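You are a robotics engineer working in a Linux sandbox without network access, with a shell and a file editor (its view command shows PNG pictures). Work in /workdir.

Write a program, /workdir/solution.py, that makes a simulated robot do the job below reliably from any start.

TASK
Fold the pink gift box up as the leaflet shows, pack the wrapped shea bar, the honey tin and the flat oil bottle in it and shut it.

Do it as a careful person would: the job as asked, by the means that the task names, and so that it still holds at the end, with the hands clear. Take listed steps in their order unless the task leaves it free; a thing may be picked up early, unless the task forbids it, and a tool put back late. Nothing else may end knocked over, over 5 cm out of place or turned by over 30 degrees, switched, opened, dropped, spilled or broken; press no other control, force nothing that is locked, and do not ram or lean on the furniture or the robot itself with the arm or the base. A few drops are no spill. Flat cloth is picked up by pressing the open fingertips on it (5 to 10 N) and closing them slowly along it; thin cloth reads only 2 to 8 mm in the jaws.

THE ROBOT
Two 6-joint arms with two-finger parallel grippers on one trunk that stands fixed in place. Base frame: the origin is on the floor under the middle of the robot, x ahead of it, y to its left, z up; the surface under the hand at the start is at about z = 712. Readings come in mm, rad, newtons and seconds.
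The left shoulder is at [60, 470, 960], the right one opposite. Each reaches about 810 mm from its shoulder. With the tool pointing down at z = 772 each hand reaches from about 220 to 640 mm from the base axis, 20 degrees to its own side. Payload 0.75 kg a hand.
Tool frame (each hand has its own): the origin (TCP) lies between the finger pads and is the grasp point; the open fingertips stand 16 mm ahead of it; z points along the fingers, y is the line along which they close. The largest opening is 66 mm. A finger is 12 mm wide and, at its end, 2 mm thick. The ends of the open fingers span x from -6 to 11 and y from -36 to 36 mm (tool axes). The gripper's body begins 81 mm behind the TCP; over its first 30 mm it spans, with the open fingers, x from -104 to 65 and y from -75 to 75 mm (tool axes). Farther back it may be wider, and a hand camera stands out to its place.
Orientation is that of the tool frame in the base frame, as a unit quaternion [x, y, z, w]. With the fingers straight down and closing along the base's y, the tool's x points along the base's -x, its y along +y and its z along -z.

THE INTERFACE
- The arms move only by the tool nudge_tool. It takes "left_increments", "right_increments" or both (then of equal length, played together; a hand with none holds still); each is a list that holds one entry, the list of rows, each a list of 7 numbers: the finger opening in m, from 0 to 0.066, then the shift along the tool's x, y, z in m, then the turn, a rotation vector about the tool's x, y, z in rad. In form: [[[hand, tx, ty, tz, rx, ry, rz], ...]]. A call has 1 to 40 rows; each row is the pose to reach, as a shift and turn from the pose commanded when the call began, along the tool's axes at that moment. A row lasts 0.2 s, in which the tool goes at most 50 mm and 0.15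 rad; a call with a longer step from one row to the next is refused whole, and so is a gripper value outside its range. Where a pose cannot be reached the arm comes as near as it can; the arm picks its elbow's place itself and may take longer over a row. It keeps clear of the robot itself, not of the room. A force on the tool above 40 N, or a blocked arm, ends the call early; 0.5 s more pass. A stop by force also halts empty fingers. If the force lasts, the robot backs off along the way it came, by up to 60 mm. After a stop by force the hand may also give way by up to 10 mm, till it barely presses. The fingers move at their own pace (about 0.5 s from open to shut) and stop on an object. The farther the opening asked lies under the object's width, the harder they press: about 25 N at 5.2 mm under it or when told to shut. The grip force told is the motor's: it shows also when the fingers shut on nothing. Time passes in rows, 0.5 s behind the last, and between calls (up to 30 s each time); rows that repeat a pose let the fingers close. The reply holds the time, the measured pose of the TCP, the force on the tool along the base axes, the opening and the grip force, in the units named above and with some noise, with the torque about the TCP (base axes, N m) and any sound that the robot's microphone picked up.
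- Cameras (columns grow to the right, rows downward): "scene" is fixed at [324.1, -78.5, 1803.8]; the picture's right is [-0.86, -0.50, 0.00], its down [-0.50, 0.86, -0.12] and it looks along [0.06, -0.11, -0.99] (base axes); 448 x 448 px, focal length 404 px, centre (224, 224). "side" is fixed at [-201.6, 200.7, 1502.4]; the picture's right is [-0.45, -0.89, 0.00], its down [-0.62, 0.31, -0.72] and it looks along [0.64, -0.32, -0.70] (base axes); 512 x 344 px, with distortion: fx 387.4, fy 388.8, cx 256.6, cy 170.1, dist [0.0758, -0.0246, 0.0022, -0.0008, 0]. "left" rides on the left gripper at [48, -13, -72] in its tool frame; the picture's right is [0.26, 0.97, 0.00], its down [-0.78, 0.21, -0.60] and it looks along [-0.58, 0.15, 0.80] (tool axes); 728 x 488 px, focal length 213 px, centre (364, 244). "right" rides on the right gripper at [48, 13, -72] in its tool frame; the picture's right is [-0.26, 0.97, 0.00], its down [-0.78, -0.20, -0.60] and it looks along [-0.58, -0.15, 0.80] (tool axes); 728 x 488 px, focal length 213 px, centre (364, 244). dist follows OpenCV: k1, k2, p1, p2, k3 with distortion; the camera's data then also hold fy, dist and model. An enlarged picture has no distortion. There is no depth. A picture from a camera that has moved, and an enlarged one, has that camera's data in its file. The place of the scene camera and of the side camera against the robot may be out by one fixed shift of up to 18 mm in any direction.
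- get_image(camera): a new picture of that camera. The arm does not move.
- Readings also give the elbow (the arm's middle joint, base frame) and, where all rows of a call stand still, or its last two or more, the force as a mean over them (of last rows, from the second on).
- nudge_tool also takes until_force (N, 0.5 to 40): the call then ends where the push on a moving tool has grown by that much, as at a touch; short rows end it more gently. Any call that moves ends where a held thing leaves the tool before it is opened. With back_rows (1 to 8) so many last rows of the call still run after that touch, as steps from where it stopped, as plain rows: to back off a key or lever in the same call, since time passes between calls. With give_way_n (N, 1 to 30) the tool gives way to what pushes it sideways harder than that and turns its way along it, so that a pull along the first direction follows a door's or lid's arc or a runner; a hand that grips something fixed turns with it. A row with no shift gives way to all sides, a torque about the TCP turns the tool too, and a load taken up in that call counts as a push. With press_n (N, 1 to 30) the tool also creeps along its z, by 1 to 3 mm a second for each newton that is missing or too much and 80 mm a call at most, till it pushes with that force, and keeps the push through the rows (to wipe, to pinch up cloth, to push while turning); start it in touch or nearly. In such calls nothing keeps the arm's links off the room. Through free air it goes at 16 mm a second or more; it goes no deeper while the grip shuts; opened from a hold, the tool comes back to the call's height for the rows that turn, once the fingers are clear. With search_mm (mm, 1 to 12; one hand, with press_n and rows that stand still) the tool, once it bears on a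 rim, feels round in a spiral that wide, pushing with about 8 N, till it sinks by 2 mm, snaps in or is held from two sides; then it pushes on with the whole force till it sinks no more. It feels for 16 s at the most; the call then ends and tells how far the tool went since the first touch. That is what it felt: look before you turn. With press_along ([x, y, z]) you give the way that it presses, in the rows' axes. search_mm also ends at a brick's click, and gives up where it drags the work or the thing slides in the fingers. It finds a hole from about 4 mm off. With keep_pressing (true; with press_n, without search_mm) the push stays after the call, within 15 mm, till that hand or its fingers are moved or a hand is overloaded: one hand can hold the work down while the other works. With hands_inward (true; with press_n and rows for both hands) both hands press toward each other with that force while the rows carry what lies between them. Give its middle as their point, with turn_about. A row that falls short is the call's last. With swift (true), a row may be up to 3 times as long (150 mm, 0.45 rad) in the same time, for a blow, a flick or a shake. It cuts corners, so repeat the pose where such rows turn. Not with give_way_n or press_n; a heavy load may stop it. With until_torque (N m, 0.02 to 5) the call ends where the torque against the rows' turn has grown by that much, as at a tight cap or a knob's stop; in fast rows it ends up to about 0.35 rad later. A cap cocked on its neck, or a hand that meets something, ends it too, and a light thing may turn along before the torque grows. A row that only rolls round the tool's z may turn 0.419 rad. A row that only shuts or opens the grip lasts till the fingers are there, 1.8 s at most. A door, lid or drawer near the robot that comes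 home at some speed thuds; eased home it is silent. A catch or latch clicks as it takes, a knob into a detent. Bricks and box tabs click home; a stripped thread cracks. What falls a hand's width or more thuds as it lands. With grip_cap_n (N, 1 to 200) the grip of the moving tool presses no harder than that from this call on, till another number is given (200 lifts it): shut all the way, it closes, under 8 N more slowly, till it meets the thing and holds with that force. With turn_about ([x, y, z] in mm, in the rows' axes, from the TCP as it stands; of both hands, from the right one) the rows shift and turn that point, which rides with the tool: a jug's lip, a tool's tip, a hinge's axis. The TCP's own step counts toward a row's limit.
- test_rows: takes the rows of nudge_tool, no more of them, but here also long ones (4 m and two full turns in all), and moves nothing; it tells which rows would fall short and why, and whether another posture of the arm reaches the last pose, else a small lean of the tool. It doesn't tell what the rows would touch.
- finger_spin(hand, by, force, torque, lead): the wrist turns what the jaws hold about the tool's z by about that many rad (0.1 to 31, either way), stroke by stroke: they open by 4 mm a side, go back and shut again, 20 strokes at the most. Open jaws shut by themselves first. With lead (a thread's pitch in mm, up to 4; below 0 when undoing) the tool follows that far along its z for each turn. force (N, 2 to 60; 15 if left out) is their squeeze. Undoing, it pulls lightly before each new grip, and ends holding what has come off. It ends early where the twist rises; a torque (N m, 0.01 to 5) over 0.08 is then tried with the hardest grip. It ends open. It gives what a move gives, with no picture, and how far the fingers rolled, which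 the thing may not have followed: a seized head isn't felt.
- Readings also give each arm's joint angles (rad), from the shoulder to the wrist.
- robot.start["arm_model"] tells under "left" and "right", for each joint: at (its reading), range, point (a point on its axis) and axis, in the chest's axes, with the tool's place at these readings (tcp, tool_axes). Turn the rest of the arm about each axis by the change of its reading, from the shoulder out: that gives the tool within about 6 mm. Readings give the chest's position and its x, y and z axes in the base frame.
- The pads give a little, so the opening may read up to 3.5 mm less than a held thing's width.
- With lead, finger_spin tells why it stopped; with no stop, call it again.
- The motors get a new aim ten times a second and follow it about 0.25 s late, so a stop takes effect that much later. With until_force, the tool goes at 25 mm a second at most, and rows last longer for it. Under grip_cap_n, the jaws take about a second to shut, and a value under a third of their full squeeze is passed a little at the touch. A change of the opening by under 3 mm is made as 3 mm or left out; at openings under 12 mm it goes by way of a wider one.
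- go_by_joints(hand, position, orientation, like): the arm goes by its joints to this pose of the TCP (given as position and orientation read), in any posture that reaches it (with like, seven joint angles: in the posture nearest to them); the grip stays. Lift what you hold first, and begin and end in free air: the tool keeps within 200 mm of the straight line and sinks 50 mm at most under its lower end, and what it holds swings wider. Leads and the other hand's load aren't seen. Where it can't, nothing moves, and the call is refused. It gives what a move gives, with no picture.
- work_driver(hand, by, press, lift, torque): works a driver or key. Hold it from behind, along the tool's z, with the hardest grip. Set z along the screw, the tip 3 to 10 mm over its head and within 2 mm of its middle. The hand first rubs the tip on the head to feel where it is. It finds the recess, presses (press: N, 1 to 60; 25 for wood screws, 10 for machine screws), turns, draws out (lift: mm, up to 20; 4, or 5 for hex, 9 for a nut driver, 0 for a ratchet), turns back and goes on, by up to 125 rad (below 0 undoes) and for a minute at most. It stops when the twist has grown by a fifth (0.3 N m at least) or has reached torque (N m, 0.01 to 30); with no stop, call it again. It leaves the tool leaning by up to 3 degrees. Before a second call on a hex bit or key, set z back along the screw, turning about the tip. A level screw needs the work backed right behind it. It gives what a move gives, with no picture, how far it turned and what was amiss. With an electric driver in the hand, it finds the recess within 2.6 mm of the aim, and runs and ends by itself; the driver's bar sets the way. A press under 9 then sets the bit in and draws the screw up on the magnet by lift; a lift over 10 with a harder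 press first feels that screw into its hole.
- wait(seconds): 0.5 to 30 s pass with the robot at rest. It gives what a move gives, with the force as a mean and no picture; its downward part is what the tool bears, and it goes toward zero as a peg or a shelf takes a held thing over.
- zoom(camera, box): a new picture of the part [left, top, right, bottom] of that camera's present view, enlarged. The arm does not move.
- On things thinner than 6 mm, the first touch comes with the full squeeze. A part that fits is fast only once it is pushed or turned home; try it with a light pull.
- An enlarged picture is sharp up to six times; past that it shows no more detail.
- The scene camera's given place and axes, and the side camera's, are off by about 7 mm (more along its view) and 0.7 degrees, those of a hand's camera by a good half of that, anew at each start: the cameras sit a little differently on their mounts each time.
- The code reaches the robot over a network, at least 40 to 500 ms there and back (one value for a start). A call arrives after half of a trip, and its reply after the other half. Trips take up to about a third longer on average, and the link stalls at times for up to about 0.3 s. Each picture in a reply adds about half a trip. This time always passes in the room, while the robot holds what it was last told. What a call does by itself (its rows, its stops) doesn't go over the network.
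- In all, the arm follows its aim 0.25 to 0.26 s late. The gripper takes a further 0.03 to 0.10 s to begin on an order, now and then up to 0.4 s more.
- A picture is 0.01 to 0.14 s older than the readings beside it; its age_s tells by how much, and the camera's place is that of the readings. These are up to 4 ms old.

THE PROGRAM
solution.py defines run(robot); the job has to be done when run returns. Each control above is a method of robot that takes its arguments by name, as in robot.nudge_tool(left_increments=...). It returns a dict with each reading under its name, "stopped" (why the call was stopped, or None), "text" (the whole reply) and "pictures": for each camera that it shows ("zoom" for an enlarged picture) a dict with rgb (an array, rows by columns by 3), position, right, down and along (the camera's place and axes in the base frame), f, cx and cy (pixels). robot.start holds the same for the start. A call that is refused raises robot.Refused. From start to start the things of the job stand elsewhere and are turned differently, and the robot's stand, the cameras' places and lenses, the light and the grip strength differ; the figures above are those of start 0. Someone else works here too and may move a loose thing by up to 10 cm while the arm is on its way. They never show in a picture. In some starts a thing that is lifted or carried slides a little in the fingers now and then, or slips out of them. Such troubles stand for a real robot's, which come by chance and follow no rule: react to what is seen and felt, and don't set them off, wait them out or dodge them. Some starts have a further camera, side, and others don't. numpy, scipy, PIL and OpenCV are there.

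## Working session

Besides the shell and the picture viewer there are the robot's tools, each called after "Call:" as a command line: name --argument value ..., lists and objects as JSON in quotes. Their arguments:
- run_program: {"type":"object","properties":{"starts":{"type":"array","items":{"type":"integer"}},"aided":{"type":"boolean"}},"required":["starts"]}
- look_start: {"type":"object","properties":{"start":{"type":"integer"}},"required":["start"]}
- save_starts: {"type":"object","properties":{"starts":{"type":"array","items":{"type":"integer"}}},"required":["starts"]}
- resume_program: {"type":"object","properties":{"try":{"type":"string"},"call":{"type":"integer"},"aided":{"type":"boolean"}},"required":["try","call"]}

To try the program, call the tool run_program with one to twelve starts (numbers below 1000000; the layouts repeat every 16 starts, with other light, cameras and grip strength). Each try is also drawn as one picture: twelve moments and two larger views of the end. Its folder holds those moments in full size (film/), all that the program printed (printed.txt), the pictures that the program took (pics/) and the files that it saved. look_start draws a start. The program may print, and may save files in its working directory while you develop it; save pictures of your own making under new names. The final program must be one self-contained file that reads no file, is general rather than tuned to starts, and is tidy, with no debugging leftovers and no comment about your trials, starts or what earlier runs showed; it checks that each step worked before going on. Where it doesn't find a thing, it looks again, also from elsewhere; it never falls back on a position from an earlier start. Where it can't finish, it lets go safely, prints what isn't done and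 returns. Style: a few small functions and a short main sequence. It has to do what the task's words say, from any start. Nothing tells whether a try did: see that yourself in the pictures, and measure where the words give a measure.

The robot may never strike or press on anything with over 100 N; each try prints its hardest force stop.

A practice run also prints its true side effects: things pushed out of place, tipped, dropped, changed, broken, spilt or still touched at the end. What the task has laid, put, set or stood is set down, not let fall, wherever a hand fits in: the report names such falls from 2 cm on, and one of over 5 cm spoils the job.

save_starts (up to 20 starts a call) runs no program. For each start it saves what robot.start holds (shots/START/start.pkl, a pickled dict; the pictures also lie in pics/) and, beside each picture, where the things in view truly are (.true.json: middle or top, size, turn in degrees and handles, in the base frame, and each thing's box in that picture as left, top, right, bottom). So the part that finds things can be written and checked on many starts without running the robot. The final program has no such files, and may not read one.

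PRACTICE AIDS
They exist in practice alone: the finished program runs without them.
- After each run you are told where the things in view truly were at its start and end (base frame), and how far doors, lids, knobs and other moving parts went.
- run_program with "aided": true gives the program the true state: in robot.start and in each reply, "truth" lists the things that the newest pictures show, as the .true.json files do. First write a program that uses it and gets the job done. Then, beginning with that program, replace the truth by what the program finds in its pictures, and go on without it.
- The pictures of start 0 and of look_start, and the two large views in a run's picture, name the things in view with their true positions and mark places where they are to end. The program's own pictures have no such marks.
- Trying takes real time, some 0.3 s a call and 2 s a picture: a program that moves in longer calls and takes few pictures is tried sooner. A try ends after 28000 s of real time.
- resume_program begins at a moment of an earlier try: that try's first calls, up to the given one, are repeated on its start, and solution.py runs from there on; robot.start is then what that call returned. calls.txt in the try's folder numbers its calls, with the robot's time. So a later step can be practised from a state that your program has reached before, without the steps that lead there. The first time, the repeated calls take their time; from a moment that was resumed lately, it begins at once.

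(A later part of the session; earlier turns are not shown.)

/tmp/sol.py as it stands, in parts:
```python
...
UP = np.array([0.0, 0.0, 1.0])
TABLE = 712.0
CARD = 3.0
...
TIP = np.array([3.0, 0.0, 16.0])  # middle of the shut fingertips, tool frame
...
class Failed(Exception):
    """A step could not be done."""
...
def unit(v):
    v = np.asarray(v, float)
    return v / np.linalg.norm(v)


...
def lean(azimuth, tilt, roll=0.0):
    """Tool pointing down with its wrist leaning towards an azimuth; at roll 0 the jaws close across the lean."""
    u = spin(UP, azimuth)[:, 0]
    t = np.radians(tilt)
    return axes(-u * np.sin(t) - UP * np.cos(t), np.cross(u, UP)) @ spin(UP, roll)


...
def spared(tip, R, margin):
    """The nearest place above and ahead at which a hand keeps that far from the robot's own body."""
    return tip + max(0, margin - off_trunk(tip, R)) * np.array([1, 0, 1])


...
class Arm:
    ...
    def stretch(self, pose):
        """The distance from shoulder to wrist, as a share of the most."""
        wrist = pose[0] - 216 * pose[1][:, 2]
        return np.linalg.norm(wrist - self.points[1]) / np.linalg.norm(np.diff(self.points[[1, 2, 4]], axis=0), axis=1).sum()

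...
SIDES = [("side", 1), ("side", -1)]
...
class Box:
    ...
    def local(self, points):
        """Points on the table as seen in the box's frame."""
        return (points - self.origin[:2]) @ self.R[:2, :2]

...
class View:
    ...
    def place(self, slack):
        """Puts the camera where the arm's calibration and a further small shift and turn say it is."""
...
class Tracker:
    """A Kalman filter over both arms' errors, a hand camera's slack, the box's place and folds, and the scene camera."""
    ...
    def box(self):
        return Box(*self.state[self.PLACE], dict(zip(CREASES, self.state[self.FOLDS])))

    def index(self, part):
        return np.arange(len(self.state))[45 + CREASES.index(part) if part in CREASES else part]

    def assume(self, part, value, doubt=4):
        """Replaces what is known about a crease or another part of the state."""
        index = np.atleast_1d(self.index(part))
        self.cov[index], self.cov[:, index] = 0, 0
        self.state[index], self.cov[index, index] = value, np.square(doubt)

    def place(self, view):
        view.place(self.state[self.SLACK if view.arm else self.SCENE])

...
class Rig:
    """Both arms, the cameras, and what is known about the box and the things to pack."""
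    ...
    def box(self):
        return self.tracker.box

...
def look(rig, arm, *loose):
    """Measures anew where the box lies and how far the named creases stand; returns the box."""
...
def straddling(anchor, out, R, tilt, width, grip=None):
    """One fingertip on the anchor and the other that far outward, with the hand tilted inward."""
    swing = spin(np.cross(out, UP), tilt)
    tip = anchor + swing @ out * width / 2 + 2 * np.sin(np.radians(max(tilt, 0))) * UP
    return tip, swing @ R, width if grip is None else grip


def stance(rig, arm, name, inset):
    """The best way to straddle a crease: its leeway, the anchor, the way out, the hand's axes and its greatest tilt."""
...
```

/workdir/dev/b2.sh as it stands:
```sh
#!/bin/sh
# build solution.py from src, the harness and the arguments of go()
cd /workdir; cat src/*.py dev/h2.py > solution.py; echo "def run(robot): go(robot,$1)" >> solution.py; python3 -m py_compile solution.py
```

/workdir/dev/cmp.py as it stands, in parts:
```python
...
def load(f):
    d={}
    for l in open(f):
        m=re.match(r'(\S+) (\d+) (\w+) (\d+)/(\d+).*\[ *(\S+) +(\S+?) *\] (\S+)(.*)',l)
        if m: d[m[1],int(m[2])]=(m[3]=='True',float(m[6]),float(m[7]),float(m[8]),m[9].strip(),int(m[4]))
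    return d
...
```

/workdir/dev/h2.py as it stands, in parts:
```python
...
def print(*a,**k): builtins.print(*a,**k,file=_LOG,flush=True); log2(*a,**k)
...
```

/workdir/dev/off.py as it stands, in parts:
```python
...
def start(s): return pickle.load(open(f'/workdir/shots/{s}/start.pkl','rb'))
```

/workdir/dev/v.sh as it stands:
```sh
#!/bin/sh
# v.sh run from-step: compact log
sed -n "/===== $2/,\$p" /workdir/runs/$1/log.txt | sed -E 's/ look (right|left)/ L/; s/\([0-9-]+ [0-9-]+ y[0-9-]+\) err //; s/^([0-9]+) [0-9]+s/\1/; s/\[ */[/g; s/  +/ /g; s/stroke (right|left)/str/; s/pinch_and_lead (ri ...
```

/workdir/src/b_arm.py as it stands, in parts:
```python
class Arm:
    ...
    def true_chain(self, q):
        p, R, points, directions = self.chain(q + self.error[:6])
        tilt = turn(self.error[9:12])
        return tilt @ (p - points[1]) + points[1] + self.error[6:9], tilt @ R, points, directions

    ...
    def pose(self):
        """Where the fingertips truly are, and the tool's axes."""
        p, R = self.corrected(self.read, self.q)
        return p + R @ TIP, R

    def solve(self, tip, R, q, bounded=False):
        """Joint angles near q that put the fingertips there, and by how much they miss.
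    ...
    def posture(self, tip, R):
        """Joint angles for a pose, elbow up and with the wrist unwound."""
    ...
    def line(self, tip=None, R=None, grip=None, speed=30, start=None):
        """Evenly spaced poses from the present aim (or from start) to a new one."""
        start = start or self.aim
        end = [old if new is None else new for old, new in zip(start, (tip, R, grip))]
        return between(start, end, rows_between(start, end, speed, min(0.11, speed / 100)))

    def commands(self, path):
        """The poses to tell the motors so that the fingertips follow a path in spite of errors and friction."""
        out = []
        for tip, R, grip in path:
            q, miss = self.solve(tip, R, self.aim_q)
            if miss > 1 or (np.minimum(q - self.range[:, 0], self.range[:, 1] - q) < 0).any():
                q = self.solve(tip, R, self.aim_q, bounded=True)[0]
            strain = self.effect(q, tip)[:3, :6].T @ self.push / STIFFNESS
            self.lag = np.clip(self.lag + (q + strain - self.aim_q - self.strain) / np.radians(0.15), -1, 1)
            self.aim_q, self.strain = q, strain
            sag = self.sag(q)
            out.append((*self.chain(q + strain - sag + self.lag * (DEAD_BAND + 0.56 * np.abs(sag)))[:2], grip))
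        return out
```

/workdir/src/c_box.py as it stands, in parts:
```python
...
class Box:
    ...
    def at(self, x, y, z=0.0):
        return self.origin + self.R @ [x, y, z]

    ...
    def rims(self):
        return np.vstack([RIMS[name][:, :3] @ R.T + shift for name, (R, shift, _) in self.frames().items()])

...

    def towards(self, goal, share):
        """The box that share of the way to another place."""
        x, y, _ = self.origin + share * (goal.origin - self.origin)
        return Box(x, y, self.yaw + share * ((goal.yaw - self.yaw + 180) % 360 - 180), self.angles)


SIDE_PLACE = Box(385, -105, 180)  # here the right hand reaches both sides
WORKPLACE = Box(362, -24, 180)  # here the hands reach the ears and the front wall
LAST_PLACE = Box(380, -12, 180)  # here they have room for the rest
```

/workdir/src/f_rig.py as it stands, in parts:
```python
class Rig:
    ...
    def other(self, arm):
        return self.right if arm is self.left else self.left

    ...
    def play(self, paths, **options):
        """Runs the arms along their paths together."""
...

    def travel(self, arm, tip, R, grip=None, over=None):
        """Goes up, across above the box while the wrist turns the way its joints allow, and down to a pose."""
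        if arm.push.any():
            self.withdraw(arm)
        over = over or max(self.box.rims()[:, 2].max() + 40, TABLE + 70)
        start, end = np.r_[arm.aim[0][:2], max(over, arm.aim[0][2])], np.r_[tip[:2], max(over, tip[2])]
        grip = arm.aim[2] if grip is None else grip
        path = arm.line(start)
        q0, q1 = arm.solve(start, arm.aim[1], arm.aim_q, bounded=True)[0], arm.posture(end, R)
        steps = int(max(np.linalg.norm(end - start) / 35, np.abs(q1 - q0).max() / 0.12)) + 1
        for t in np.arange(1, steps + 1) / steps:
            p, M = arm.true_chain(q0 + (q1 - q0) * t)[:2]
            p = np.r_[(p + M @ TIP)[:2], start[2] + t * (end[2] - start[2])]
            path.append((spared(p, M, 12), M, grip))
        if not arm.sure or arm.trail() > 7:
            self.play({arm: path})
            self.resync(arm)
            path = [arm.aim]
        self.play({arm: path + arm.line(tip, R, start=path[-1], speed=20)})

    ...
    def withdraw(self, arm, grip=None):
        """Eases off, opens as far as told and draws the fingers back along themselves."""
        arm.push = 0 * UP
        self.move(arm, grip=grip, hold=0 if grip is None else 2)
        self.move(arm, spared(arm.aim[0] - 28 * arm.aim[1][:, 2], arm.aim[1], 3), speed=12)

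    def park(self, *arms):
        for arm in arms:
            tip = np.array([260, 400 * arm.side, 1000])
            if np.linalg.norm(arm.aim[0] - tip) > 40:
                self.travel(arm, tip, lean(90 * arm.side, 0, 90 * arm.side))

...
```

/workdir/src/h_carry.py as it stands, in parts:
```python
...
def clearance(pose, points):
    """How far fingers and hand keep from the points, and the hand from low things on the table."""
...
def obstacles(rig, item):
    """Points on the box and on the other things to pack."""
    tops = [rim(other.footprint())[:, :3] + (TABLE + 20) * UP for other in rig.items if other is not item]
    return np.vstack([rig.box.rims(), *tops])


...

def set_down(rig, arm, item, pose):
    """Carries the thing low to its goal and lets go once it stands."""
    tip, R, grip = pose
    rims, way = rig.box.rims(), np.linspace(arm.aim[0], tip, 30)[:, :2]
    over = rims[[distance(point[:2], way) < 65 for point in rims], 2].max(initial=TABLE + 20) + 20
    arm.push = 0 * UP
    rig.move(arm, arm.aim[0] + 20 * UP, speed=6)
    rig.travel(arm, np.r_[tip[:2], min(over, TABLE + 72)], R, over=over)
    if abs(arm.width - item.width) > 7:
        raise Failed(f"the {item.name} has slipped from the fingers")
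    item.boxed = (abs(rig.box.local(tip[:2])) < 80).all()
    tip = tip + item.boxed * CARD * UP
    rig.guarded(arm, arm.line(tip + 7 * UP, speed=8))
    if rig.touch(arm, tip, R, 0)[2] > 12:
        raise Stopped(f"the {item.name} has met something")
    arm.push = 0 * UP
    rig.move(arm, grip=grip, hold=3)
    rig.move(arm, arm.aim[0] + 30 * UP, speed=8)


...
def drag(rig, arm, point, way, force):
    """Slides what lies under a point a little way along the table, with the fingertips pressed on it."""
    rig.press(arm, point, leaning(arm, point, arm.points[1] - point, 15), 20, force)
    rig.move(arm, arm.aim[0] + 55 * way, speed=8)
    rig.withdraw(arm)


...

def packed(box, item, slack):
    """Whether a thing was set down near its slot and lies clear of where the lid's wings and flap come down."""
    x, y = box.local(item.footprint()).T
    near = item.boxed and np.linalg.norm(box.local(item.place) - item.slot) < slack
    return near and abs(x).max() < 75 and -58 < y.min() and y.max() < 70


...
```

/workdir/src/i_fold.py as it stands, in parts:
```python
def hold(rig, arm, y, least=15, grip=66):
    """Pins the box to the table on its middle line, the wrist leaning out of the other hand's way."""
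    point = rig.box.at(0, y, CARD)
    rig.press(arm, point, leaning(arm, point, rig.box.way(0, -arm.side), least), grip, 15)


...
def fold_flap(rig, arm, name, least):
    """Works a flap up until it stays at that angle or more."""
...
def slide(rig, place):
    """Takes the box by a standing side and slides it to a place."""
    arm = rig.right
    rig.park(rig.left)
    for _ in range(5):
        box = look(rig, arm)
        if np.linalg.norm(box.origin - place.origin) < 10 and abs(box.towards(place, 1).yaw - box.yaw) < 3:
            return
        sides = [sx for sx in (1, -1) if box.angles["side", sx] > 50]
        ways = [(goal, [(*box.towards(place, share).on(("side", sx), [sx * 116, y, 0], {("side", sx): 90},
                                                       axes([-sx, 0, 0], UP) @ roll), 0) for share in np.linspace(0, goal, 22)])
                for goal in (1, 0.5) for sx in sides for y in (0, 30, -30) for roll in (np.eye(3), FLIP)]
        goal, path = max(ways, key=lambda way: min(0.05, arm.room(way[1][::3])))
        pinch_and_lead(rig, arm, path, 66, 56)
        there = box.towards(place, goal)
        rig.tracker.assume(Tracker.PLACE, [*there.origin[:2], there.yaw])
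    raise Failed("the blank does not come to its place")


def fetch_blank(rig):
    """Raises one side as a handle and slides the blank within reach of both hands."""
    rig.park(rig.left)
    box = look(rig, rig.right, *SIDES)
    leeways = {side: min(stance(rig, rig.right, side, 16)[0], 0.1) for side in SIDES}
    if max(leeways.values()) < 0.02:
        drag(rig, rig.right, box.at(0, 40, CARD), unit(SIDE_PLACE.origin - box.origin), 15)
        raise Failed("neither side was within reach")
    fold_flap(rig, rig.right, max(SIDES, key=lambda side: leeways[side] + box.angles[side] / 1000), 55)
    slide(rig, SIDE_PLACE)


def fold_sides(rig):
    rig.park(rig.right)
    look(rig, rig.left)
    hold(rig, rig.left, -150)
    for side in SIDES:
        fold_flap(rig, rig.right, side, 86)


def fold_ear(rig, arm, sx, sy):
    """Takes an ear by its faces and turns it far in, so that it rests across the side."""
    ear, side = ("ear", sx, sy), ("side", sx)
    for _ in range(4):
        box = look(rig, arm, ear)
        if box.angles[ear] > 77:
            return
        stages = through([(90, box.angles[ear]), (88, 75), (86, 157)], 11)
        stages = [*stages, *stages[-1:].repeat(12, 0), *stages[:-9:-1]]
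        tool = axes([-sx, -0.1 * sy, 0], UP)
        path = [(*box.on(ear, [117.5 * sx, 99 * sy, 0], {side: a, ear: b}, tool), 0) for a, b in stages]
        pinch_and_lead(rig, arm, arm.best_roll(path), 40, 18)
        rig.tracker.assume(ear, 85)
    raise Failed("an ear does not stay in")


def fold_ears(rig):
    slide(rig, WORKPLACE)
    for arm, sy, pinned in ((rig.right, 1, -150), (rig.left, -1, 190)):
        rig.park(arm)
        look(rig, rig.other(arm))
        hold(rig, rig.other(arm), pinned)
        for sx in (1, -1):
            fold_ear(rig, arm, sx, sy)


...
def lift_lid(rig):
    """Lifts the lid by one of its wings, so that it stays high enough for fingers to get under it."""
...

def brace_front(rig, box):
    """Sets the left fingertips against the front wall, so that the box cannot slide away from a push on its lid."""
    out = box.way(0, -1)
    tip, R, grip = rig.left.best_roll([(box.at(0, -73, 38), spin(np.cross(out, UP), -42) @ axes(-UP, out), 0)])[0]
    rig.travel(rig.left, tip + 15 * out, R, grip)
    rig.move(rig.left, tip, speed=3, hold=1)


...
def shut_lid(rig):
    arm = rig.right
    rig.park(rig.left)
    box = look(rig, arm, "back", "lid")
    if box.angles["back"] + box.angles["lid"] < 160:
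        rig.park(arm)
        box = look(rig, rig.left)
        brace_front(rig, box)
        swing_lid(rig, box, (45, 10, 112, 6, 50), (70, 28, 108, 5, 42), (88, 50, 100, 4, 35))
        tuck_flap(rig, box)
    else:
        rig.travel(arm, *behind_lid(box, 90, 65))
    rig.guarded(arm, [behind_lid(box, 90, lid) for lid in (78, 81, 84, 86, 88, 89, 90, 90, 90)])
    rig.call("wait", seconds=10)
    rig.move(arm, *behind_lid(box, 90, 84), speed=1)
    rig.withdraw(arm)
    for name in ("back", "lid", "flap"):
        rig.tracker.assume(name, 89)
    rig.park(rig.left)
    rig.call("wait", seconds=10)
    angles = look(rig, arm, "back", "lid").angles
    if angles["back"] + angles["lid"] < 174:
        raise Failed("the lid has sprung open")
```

```bash
cd /workdir && cat > /tmp/t2.py <<'E'
import pickle,sys; sys.path.insert(0,'/tmp')
from sol import *
np.set_printoptions(precision=2,suppress=True)
L={0:(268,-178,-177),1:(341,-232,-114),2:(463,-35,-170),3:(354,-92,180),4:(397,-73,-144),5:(469,-172,-174),6:(352,-36,141),7:(376,-154,150),8:(322,-179,-87),9:(328,-71,154),10:(428,-141,-144),11:(337,-211,-33),12:(285,-49,142),13:(337,-132,-147),14:(375,-56,153),15:(432,-93,178)}
class B: start=pickle.load(open('/workdir/runs/078_start23/start.pkl','rb'))
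g=Rig(B); g.left.aim=(np.array([260,400,1000.]),lean(90,0,90),66)
for k,p in L.items():
    g.tracker.assume(Tracker.PLACE,p); out=[]
    for side in SIDES:
        for inset in (16,34):
            le,a,o,R,top=stance(g,g.right,side,inset)
            out.append('%s/%d: %.2f top%d y%d st%.2f'%('RS' if side[1]>0 else 'LS',inset,le,top,g.box.local(a[:2])[1],g.right.stretch(straddling(a,o,R,top,66))))
    print(k,p,' | '.join(out))
E
python3 /tmp/t2.py; for s in 16 17 18 19 20 23 24; do echo "## $s"; dev/v.sh 078_start$s 2 200 | sed -n '1,2p' | cut -c1-900; done
```

```text
0 (268, -178, -177) RS/16: -0.58 top30 y0 st0.60 | RS/34: -0.58 top30 y0 st0.62 | LS/16: 0.22 top30 y0 st0.59 | LS/34: 0.23 top30 y0 st0.57
1 (341, -232, -114) RS/16: 0.06 top30 y21 st0.64 | RS/34: 0.05 top30 y0 st0.65 | LS/16: 0.08 top30 y44 st0.63 | LS/34: 0.08 top30 y44 st0.61
2 (463, -35, -170) RS/16: 0.06 top30 y43 st0.95 | RS/34: 0.07 top24 y43 st0.95 | LS/16: -66.34 top30 y44 st0.93 | LS/34: -50.04 top30 y43 st0.90
3 (354, -92, 180) RS/16: -0.13 top30 y0 st0.80 | RS/34: 0.05 top30 y0 st0.82 | LS/16: 0.11 top30 y0 st0.78 | LS/34: 0.17 top30 y0 st0.77
4 (397, -73, -144) RS/16: 0.23 top30 y0 st0.88 | RS/34: 0.16 top30 y0 st0.91 | LS/16: -26.99 top30 y44 st0.83 | LS/34: -8.72 top30 y44 st0.80
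5 (469, -172, -174) RS/16: 0.27 top30 y0 st0.85 | RS/34: 0.22 top30 y0 st0.88 | LS/16: -0.09 top30 y43 st0.79 | LS/34: 0.04 top30 y44 st0.76
6 (352, -36, 141) RS/16: 0.16 top30 y0 st0.86 | RS/34: 0.19 top30 y0 st0.86 | LS/16: 0.24 top30 y0 st0.87 | LS/34: 0.23 top30 y0 st0.87
7 (376, -154, 150) RS/16: 0.26 top30 y0 st0.74 | RS/34: 0.42 top30 y0 st0.75 | LS/16: 0.34 top30 y0 st0.74 | LS/34: 0.37 top30 y0 st0.73
8 (322, -179, -87) RS/16: 0.17 top30 y0 st0.66 | RS/34: 0.19 top30 y0 st0.68 | LS/16: 0.20 top30 y0 st0.64 | LS/34: 0.20 top30 y0 st0.62
9 (328, -71, 154) RS/16: -0.08 top30 y-43 st0.87 | RS/34: 0.08 top30 y-43 st0.87 | LS/16: 0.29 top30 y0 st0.79 | LS/34: 0.31 top30 y0 st0.79
10 (428, -141, -144) RS/16: 0.26 top30 y0 st0.83 | RS/34: 0.26 top30 y0 st0.86 | LS/16: -7.18 top30 y44 st0.80 | LS/34: -0.07 top30 y44 st0.77
11 (337, -211, -33) RS/16: 0.38 top30 y0 st0.63 | RS/34: 0.37 top30 y0 st0.62 | LS/16: 0.15 top30 y44 st0.70 | LS/34: 0.06 top30 y0 st0.64
12 (285, -49, 142) RS/16: -0.25 top30 y-44 st0.86 | RS/34: -0.11 top30 y-44 st0.86 | LS/16: 0.36 top30 y0 st0.79 | LS/34: 0.35 top30 y0 st0.80
13 (337, -132, -147) RS/16: 0.11 top30 y44 st0.72 | RS/34: 0.06 top30 y0 st0.77 | LS/16: 0.06 top30 y-22 st0.72 | LS/34: 0.06 top30 y-44 st0.71
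14 (375, -56, 153) RS/16: 0.21 top30 y0 st0.86 | RS/34: 0.23 top30 y0 st0.87 | LS/16: 0.14 top30 y0 st0.86 | LS/34: 0.17 top30 y0 st0.85
15 (432, -93, 178) RS/16: 0.20 top30 y0 st0.89 | RS/34: 0.15 top30 y0 st0.91 | LS/16: -0.03 top30 y44 st0.81 | LS/34: 0.06 top30 y43 st0.79
## 16

## 17

## 18
===== 2 fetch_blank call 75 193s real 81s (463 -35 713 y-170 t0)
75 L RS LS [-3.5 -2.2] -0.6 RS=1/0 LS=-1/0; 82 L RS [-3. -1.8] -0.4 RS=0/0; 87 str RS 0 ; 97 L RS [-4.1 -2.1] -0.4 RS=11/13; 102 str RS 11 ; 111 L RS [-3.3 -2.2] 0.2 RS=16/19; 115 str RS 16 ; 124 L RS [-4.3 -2.7] 0.1 RS=18/22; 128 str RS 18 ; 137 L RS [-4.3 -4.2] -0.4 RS=19/23; 141 str RS 19 ; 150 L RS [-5.2 -3.5] -0.5 RS=20/23; 154 str RS 20 ; 165 L RS [-6.3 -3.2] -0.5 RS=22/26; 170 str RS 22 ; 180 L RS [-6.4 -3.9] -0.2 RS=28/26; 185 str RS 28 ; 195 L RS [-6.8 -3.8] -0.1 RS=24/26; 200 str RS 24 ; 
## 19
===== 2 fetch_blank call 50 134s real 59s (354 -92 713 y180 t0)
50 L RS LS [7.4 -1.1] -0.0 RS=-1/0 LS=1/0; 54 L LS [7.3 -0.7] -0.0 LS=-3/0; 58 str LS 0 ; 67 L LS [6.7 -0.8] 0.4 LS=15/14; 71 str LS 15 ; 80 L LS [8.5 -0.6] 0.1 LS=27/25; 84 str LS 27 ; 94 L LS [10.7 -1.7] 0.1 LS=43/41; 98 str LS 43 ; 110 L LS [11.3 -1.2] 0.4 LS=59/59; 114 L [12. -0.7] 0.4; 117 pinch 66 56 ; 123 L [11.2 -1.1] -0.1; 
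## 20

## 23
===== 2 fetch_blank call 66 181s real 79s (376 -154 713 y150 t0)
66 L RS LS [2.1 9.4] 0.1 RS=2/0 LS=-0/0; 71 L RS [5.1 7.5] 0.2 RS=1/0; 75 str RS 1 ; 84 L RS [3.9 9.3] 0.3 RS=9/16; 88 str RS 9 ; 97 L RS [3.5 9.8] 0.2 RS=20/27; 101 str RS 20 ; 114 L RS [2.2 10.1] 0.1 RS=63/62; 118 L [2.2 9.1] 0.0; 120 pinch 66 56 ; 126 L [0.4 9.6] 0.2; 
## 24
===== 2 fetch_blank call 64 179s real 75s (322 -179 713 y-87 t0)
64 L RS LS [2.2 -0.7] -0.6 RS=0/0 LS=-0/0; 68 L RS [2.7 -1.1] -0.4 RS=0/0; 72 str RS 0 ; 82 L RS [2.6 -1.4] 0.2 RS=15/16; 86 str RS 15 ; 96 L RS [2.8 -2.1] -0.4 RS=27/26; 100 str RS 27 ; 113 L RS [1.9 -3.8] -0.2 RS=63/60; 117 L [2.8 -2.4] -0.4; 119 pinch 66 56 ; 125 L [3.4 -1.7] -0.4; 
```

```bash
cd /workdir && python3 - <<'E'
import sys; sys.path.insert(0,'dev'); from ed import *
sub('src/b_arm.py','''    def commands(self, path):''','''    def across(self, start, end, R, grip, speed=35):
        """Poses that lead from one point to another at an even slope, while the wrist turns the way its joints allow."""
        q0, q1, path = self.solve(start, self.aim[1], self.aim_q, bounded=True)[0], self.posture(end, R), []
        steps = int(max(np.linalg.norm(end - start) / speed, np.abs(q1 - q0).max() / 0.12)) + 1
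        for t in np.arange(1, steps + 1) / steps:
            p, M = self.true_chain(q0 + (q1 - q0) * t)[:2]
            path.append((spared(np.r_[(p + M @ TIP)[:2], start[2] + t * (end[2] - start[2])], M, 12), M, grip))
        return path

    def commands(self, path):''')
cut('src/f_rig.py','    def travel(','        if not arm.sure or','''    def travel(self, arm, tip, R, grip=None, over=None):
        """Goes up, across above the box, and down to a pose."""
        if arm.push.any():
            self.withdraw(arm)
        over = over or max(self.box.rims()[:, 2].max() + 40, TABLE + 70)
        start, end = np.r_[arm.aim[0][:2], max(over, arm.aim[0][2])], np.r_[tip[:2], max(over, tip[2])]
        path = arm.line(start) + arm.across(start, end, R, arm.aim[2] if grip is None else grip)
''')
cut('src/h_carry.py','def set_down(','    if abs(arm.width - item.width) > 7:','''def hugging(path, points):
    """A path lifted just enough for the hand and what it holds to pass over the points."""
    def passes(tip, R, grip):
        under = points[np.linalg.norm((points - tip)[:, :2], axis=1) < 52, 2]
        return under.max(initial=TABLE) < tip[2] - 18 and clearance((tip, R, grip), points) > 0

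    lifts = [next((z for z in range(0, 200, 5) if passes(tip + z * UP, R, grip)), 200) for tip, R, grip in path]
    steps = abs(np.arange(len(path))[:, None] - np.arange(len(path)))
    return [(tip + z * UP, R, grip) for z, (tip, R, grip) in zip((lifts - 12 * np.maximum(steps - 1, 0)).max(1), path)]


def set_down(rig, arm, item, pose):
    """Carries the thing low to its goal and lets go once it stands."""
    tip, R, grip = pose
    start, end = (np.r_[point[:2], TABLE + 30] for point in (arm.aim[0], tip))
    path = hugging([(start, *arm.aim[1:])] + arm.across(start, end, R, 0, speed=18), obstacles(rig, item))
    arm.push = 0 * UP
    rig.play({arm: arm.line(path[0][0], speed=7) + path + path[-1:]})
''')
sub('src/c_box.py','''    def towards(self, goal, share):''','''    def near(self, goal, shift, degrees):
        return np.linalg.norm(self.origin - goal.origin) < shift and abs(self.towards(goal, 1).yaw - self.yaw) < degrees

    def towards(self, goal, share):''')
sub('src/i_fold.py','''        if np.linalg.norm(box.origin - place.origin) < 10 and abs(box.towards(place, 1).yaw - box.yaw) < 3:
            return
        sides = [sx for sx in (1, -1) if box.angles["side", sx] > 50]
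''','''        if box.near(place, 10, 3):
            return
        sides = [sx for sx in (1, -1) if box.angles["side", sx] >= min(50, max(map(box.angles.get, SIDES)))]
''')
cut('src/i_fold.py','def fetch_blank(','def fold_ear(','''def look_after(rig, arm, place):
    """Measures the box with one hand's camera, and slides it back first if it has strayed from its place."""
    rig.park(rig.other(arm))
    if not look(rig, arm).near(place, 30, 12):
        slide(rig, place)
        rig.park(rig.other(arm))
        look(rig, arm)
    return rig.box


def fetch_blank(rig):
    """Draws the blank nearer if need be, raises one side as a handle and slides it within reach of both hands."""
    arm = rig.right
    rig.park(rig.left)
    for _ in range(5):
        box = look(rig, arm)
        leeways = {side: min(stance(rig, arm, side, 16)[0], 0.1) + box.angles[side] / 1000 for side in SIDES}
        if box.origin[0] < 412 and max(leeways.values()) > 0.02:
            fold_flap(rig, arm, max(SIDES, key=leeways.get), 55)
            return slide(rig, SIDE_PLACE)
        way = unit(SIDE_PLACE.origin - box.origin)
        drag(rig, arm, box.at(0, 40, CARD), way, 15)
        rig.tracker.assume(Tracker.PLACE, [*(box.origin + 40 * way)[:2], box.yaw])
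    raise Failed("neither side of the blank is within reach")


def fold_sides(rig):
    look_after(rig, rig.left, SIDE_PLACE)
    hold(rig, rig.left, -150)
    for side in SIDES:
        fold_flap(rig, rig.right, side, 86)


''')
sub('src/i_fold.py','''        rig.park(arm)
        look(rig, rig.other(arm))
        hold(rig, rig.other(arm), pinned)
''','''        look_after(rig, rig.other(arm), WORKPLACE)
        hold(rig, rig.other(arm), pinned)
''')
sub('src/i_fold.py','''    rig.park(rig.right)
    look(rig, rig.left)
    hold(rig, rig.left, 0)
    for name, least''','''    look_after(rig, rig.left, LAST_PLACE)
    hold(rig, rig.left, 0)
    for name, least''')
sub('src/i_fold.py','''        look(rig, rig.left)
        hold(rig, rig.left, 0)
    lift_lid(rig)''','''        look_after(rig, rig.left, LAST_PLACE)
        hold(rig, rig.left, 0)
    lift_lid(rig)''')
sub('src/i_fold.py','''        rig.park(arm)
        box = look(rig, rig.left)
        brace_front''','''        box = look_after(rig, rig.left, LAST_PLACE)
        brace_front''')
sub('src/i_fold.py','''        rig.park(rig.left)
        box = look(rig, rig.right)
        hold(rig, rig.right, 35''','''        box = look_after(rig, rig.right, WORKPLACE)
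        hold(rig, rig.right, 35''')
s=open('src/h_carry.py').read(); i=s.index('def packed('); tail=s[i:]; open('src/h_carry.py','w').write(s[:i].rstrip('\n')+'\n')
tail=tail.replace('box = look(rig, rig.left)','box = look_after(rig, rig.left, LAST_PLACE)')
sub('src/i_fold.py','def brace_front(',tail.rstrip('\n')+'\n\n\ndef brace_front(')
E
dev/b2.sh "until=9,tries=3"
```

```text
(no output)
```

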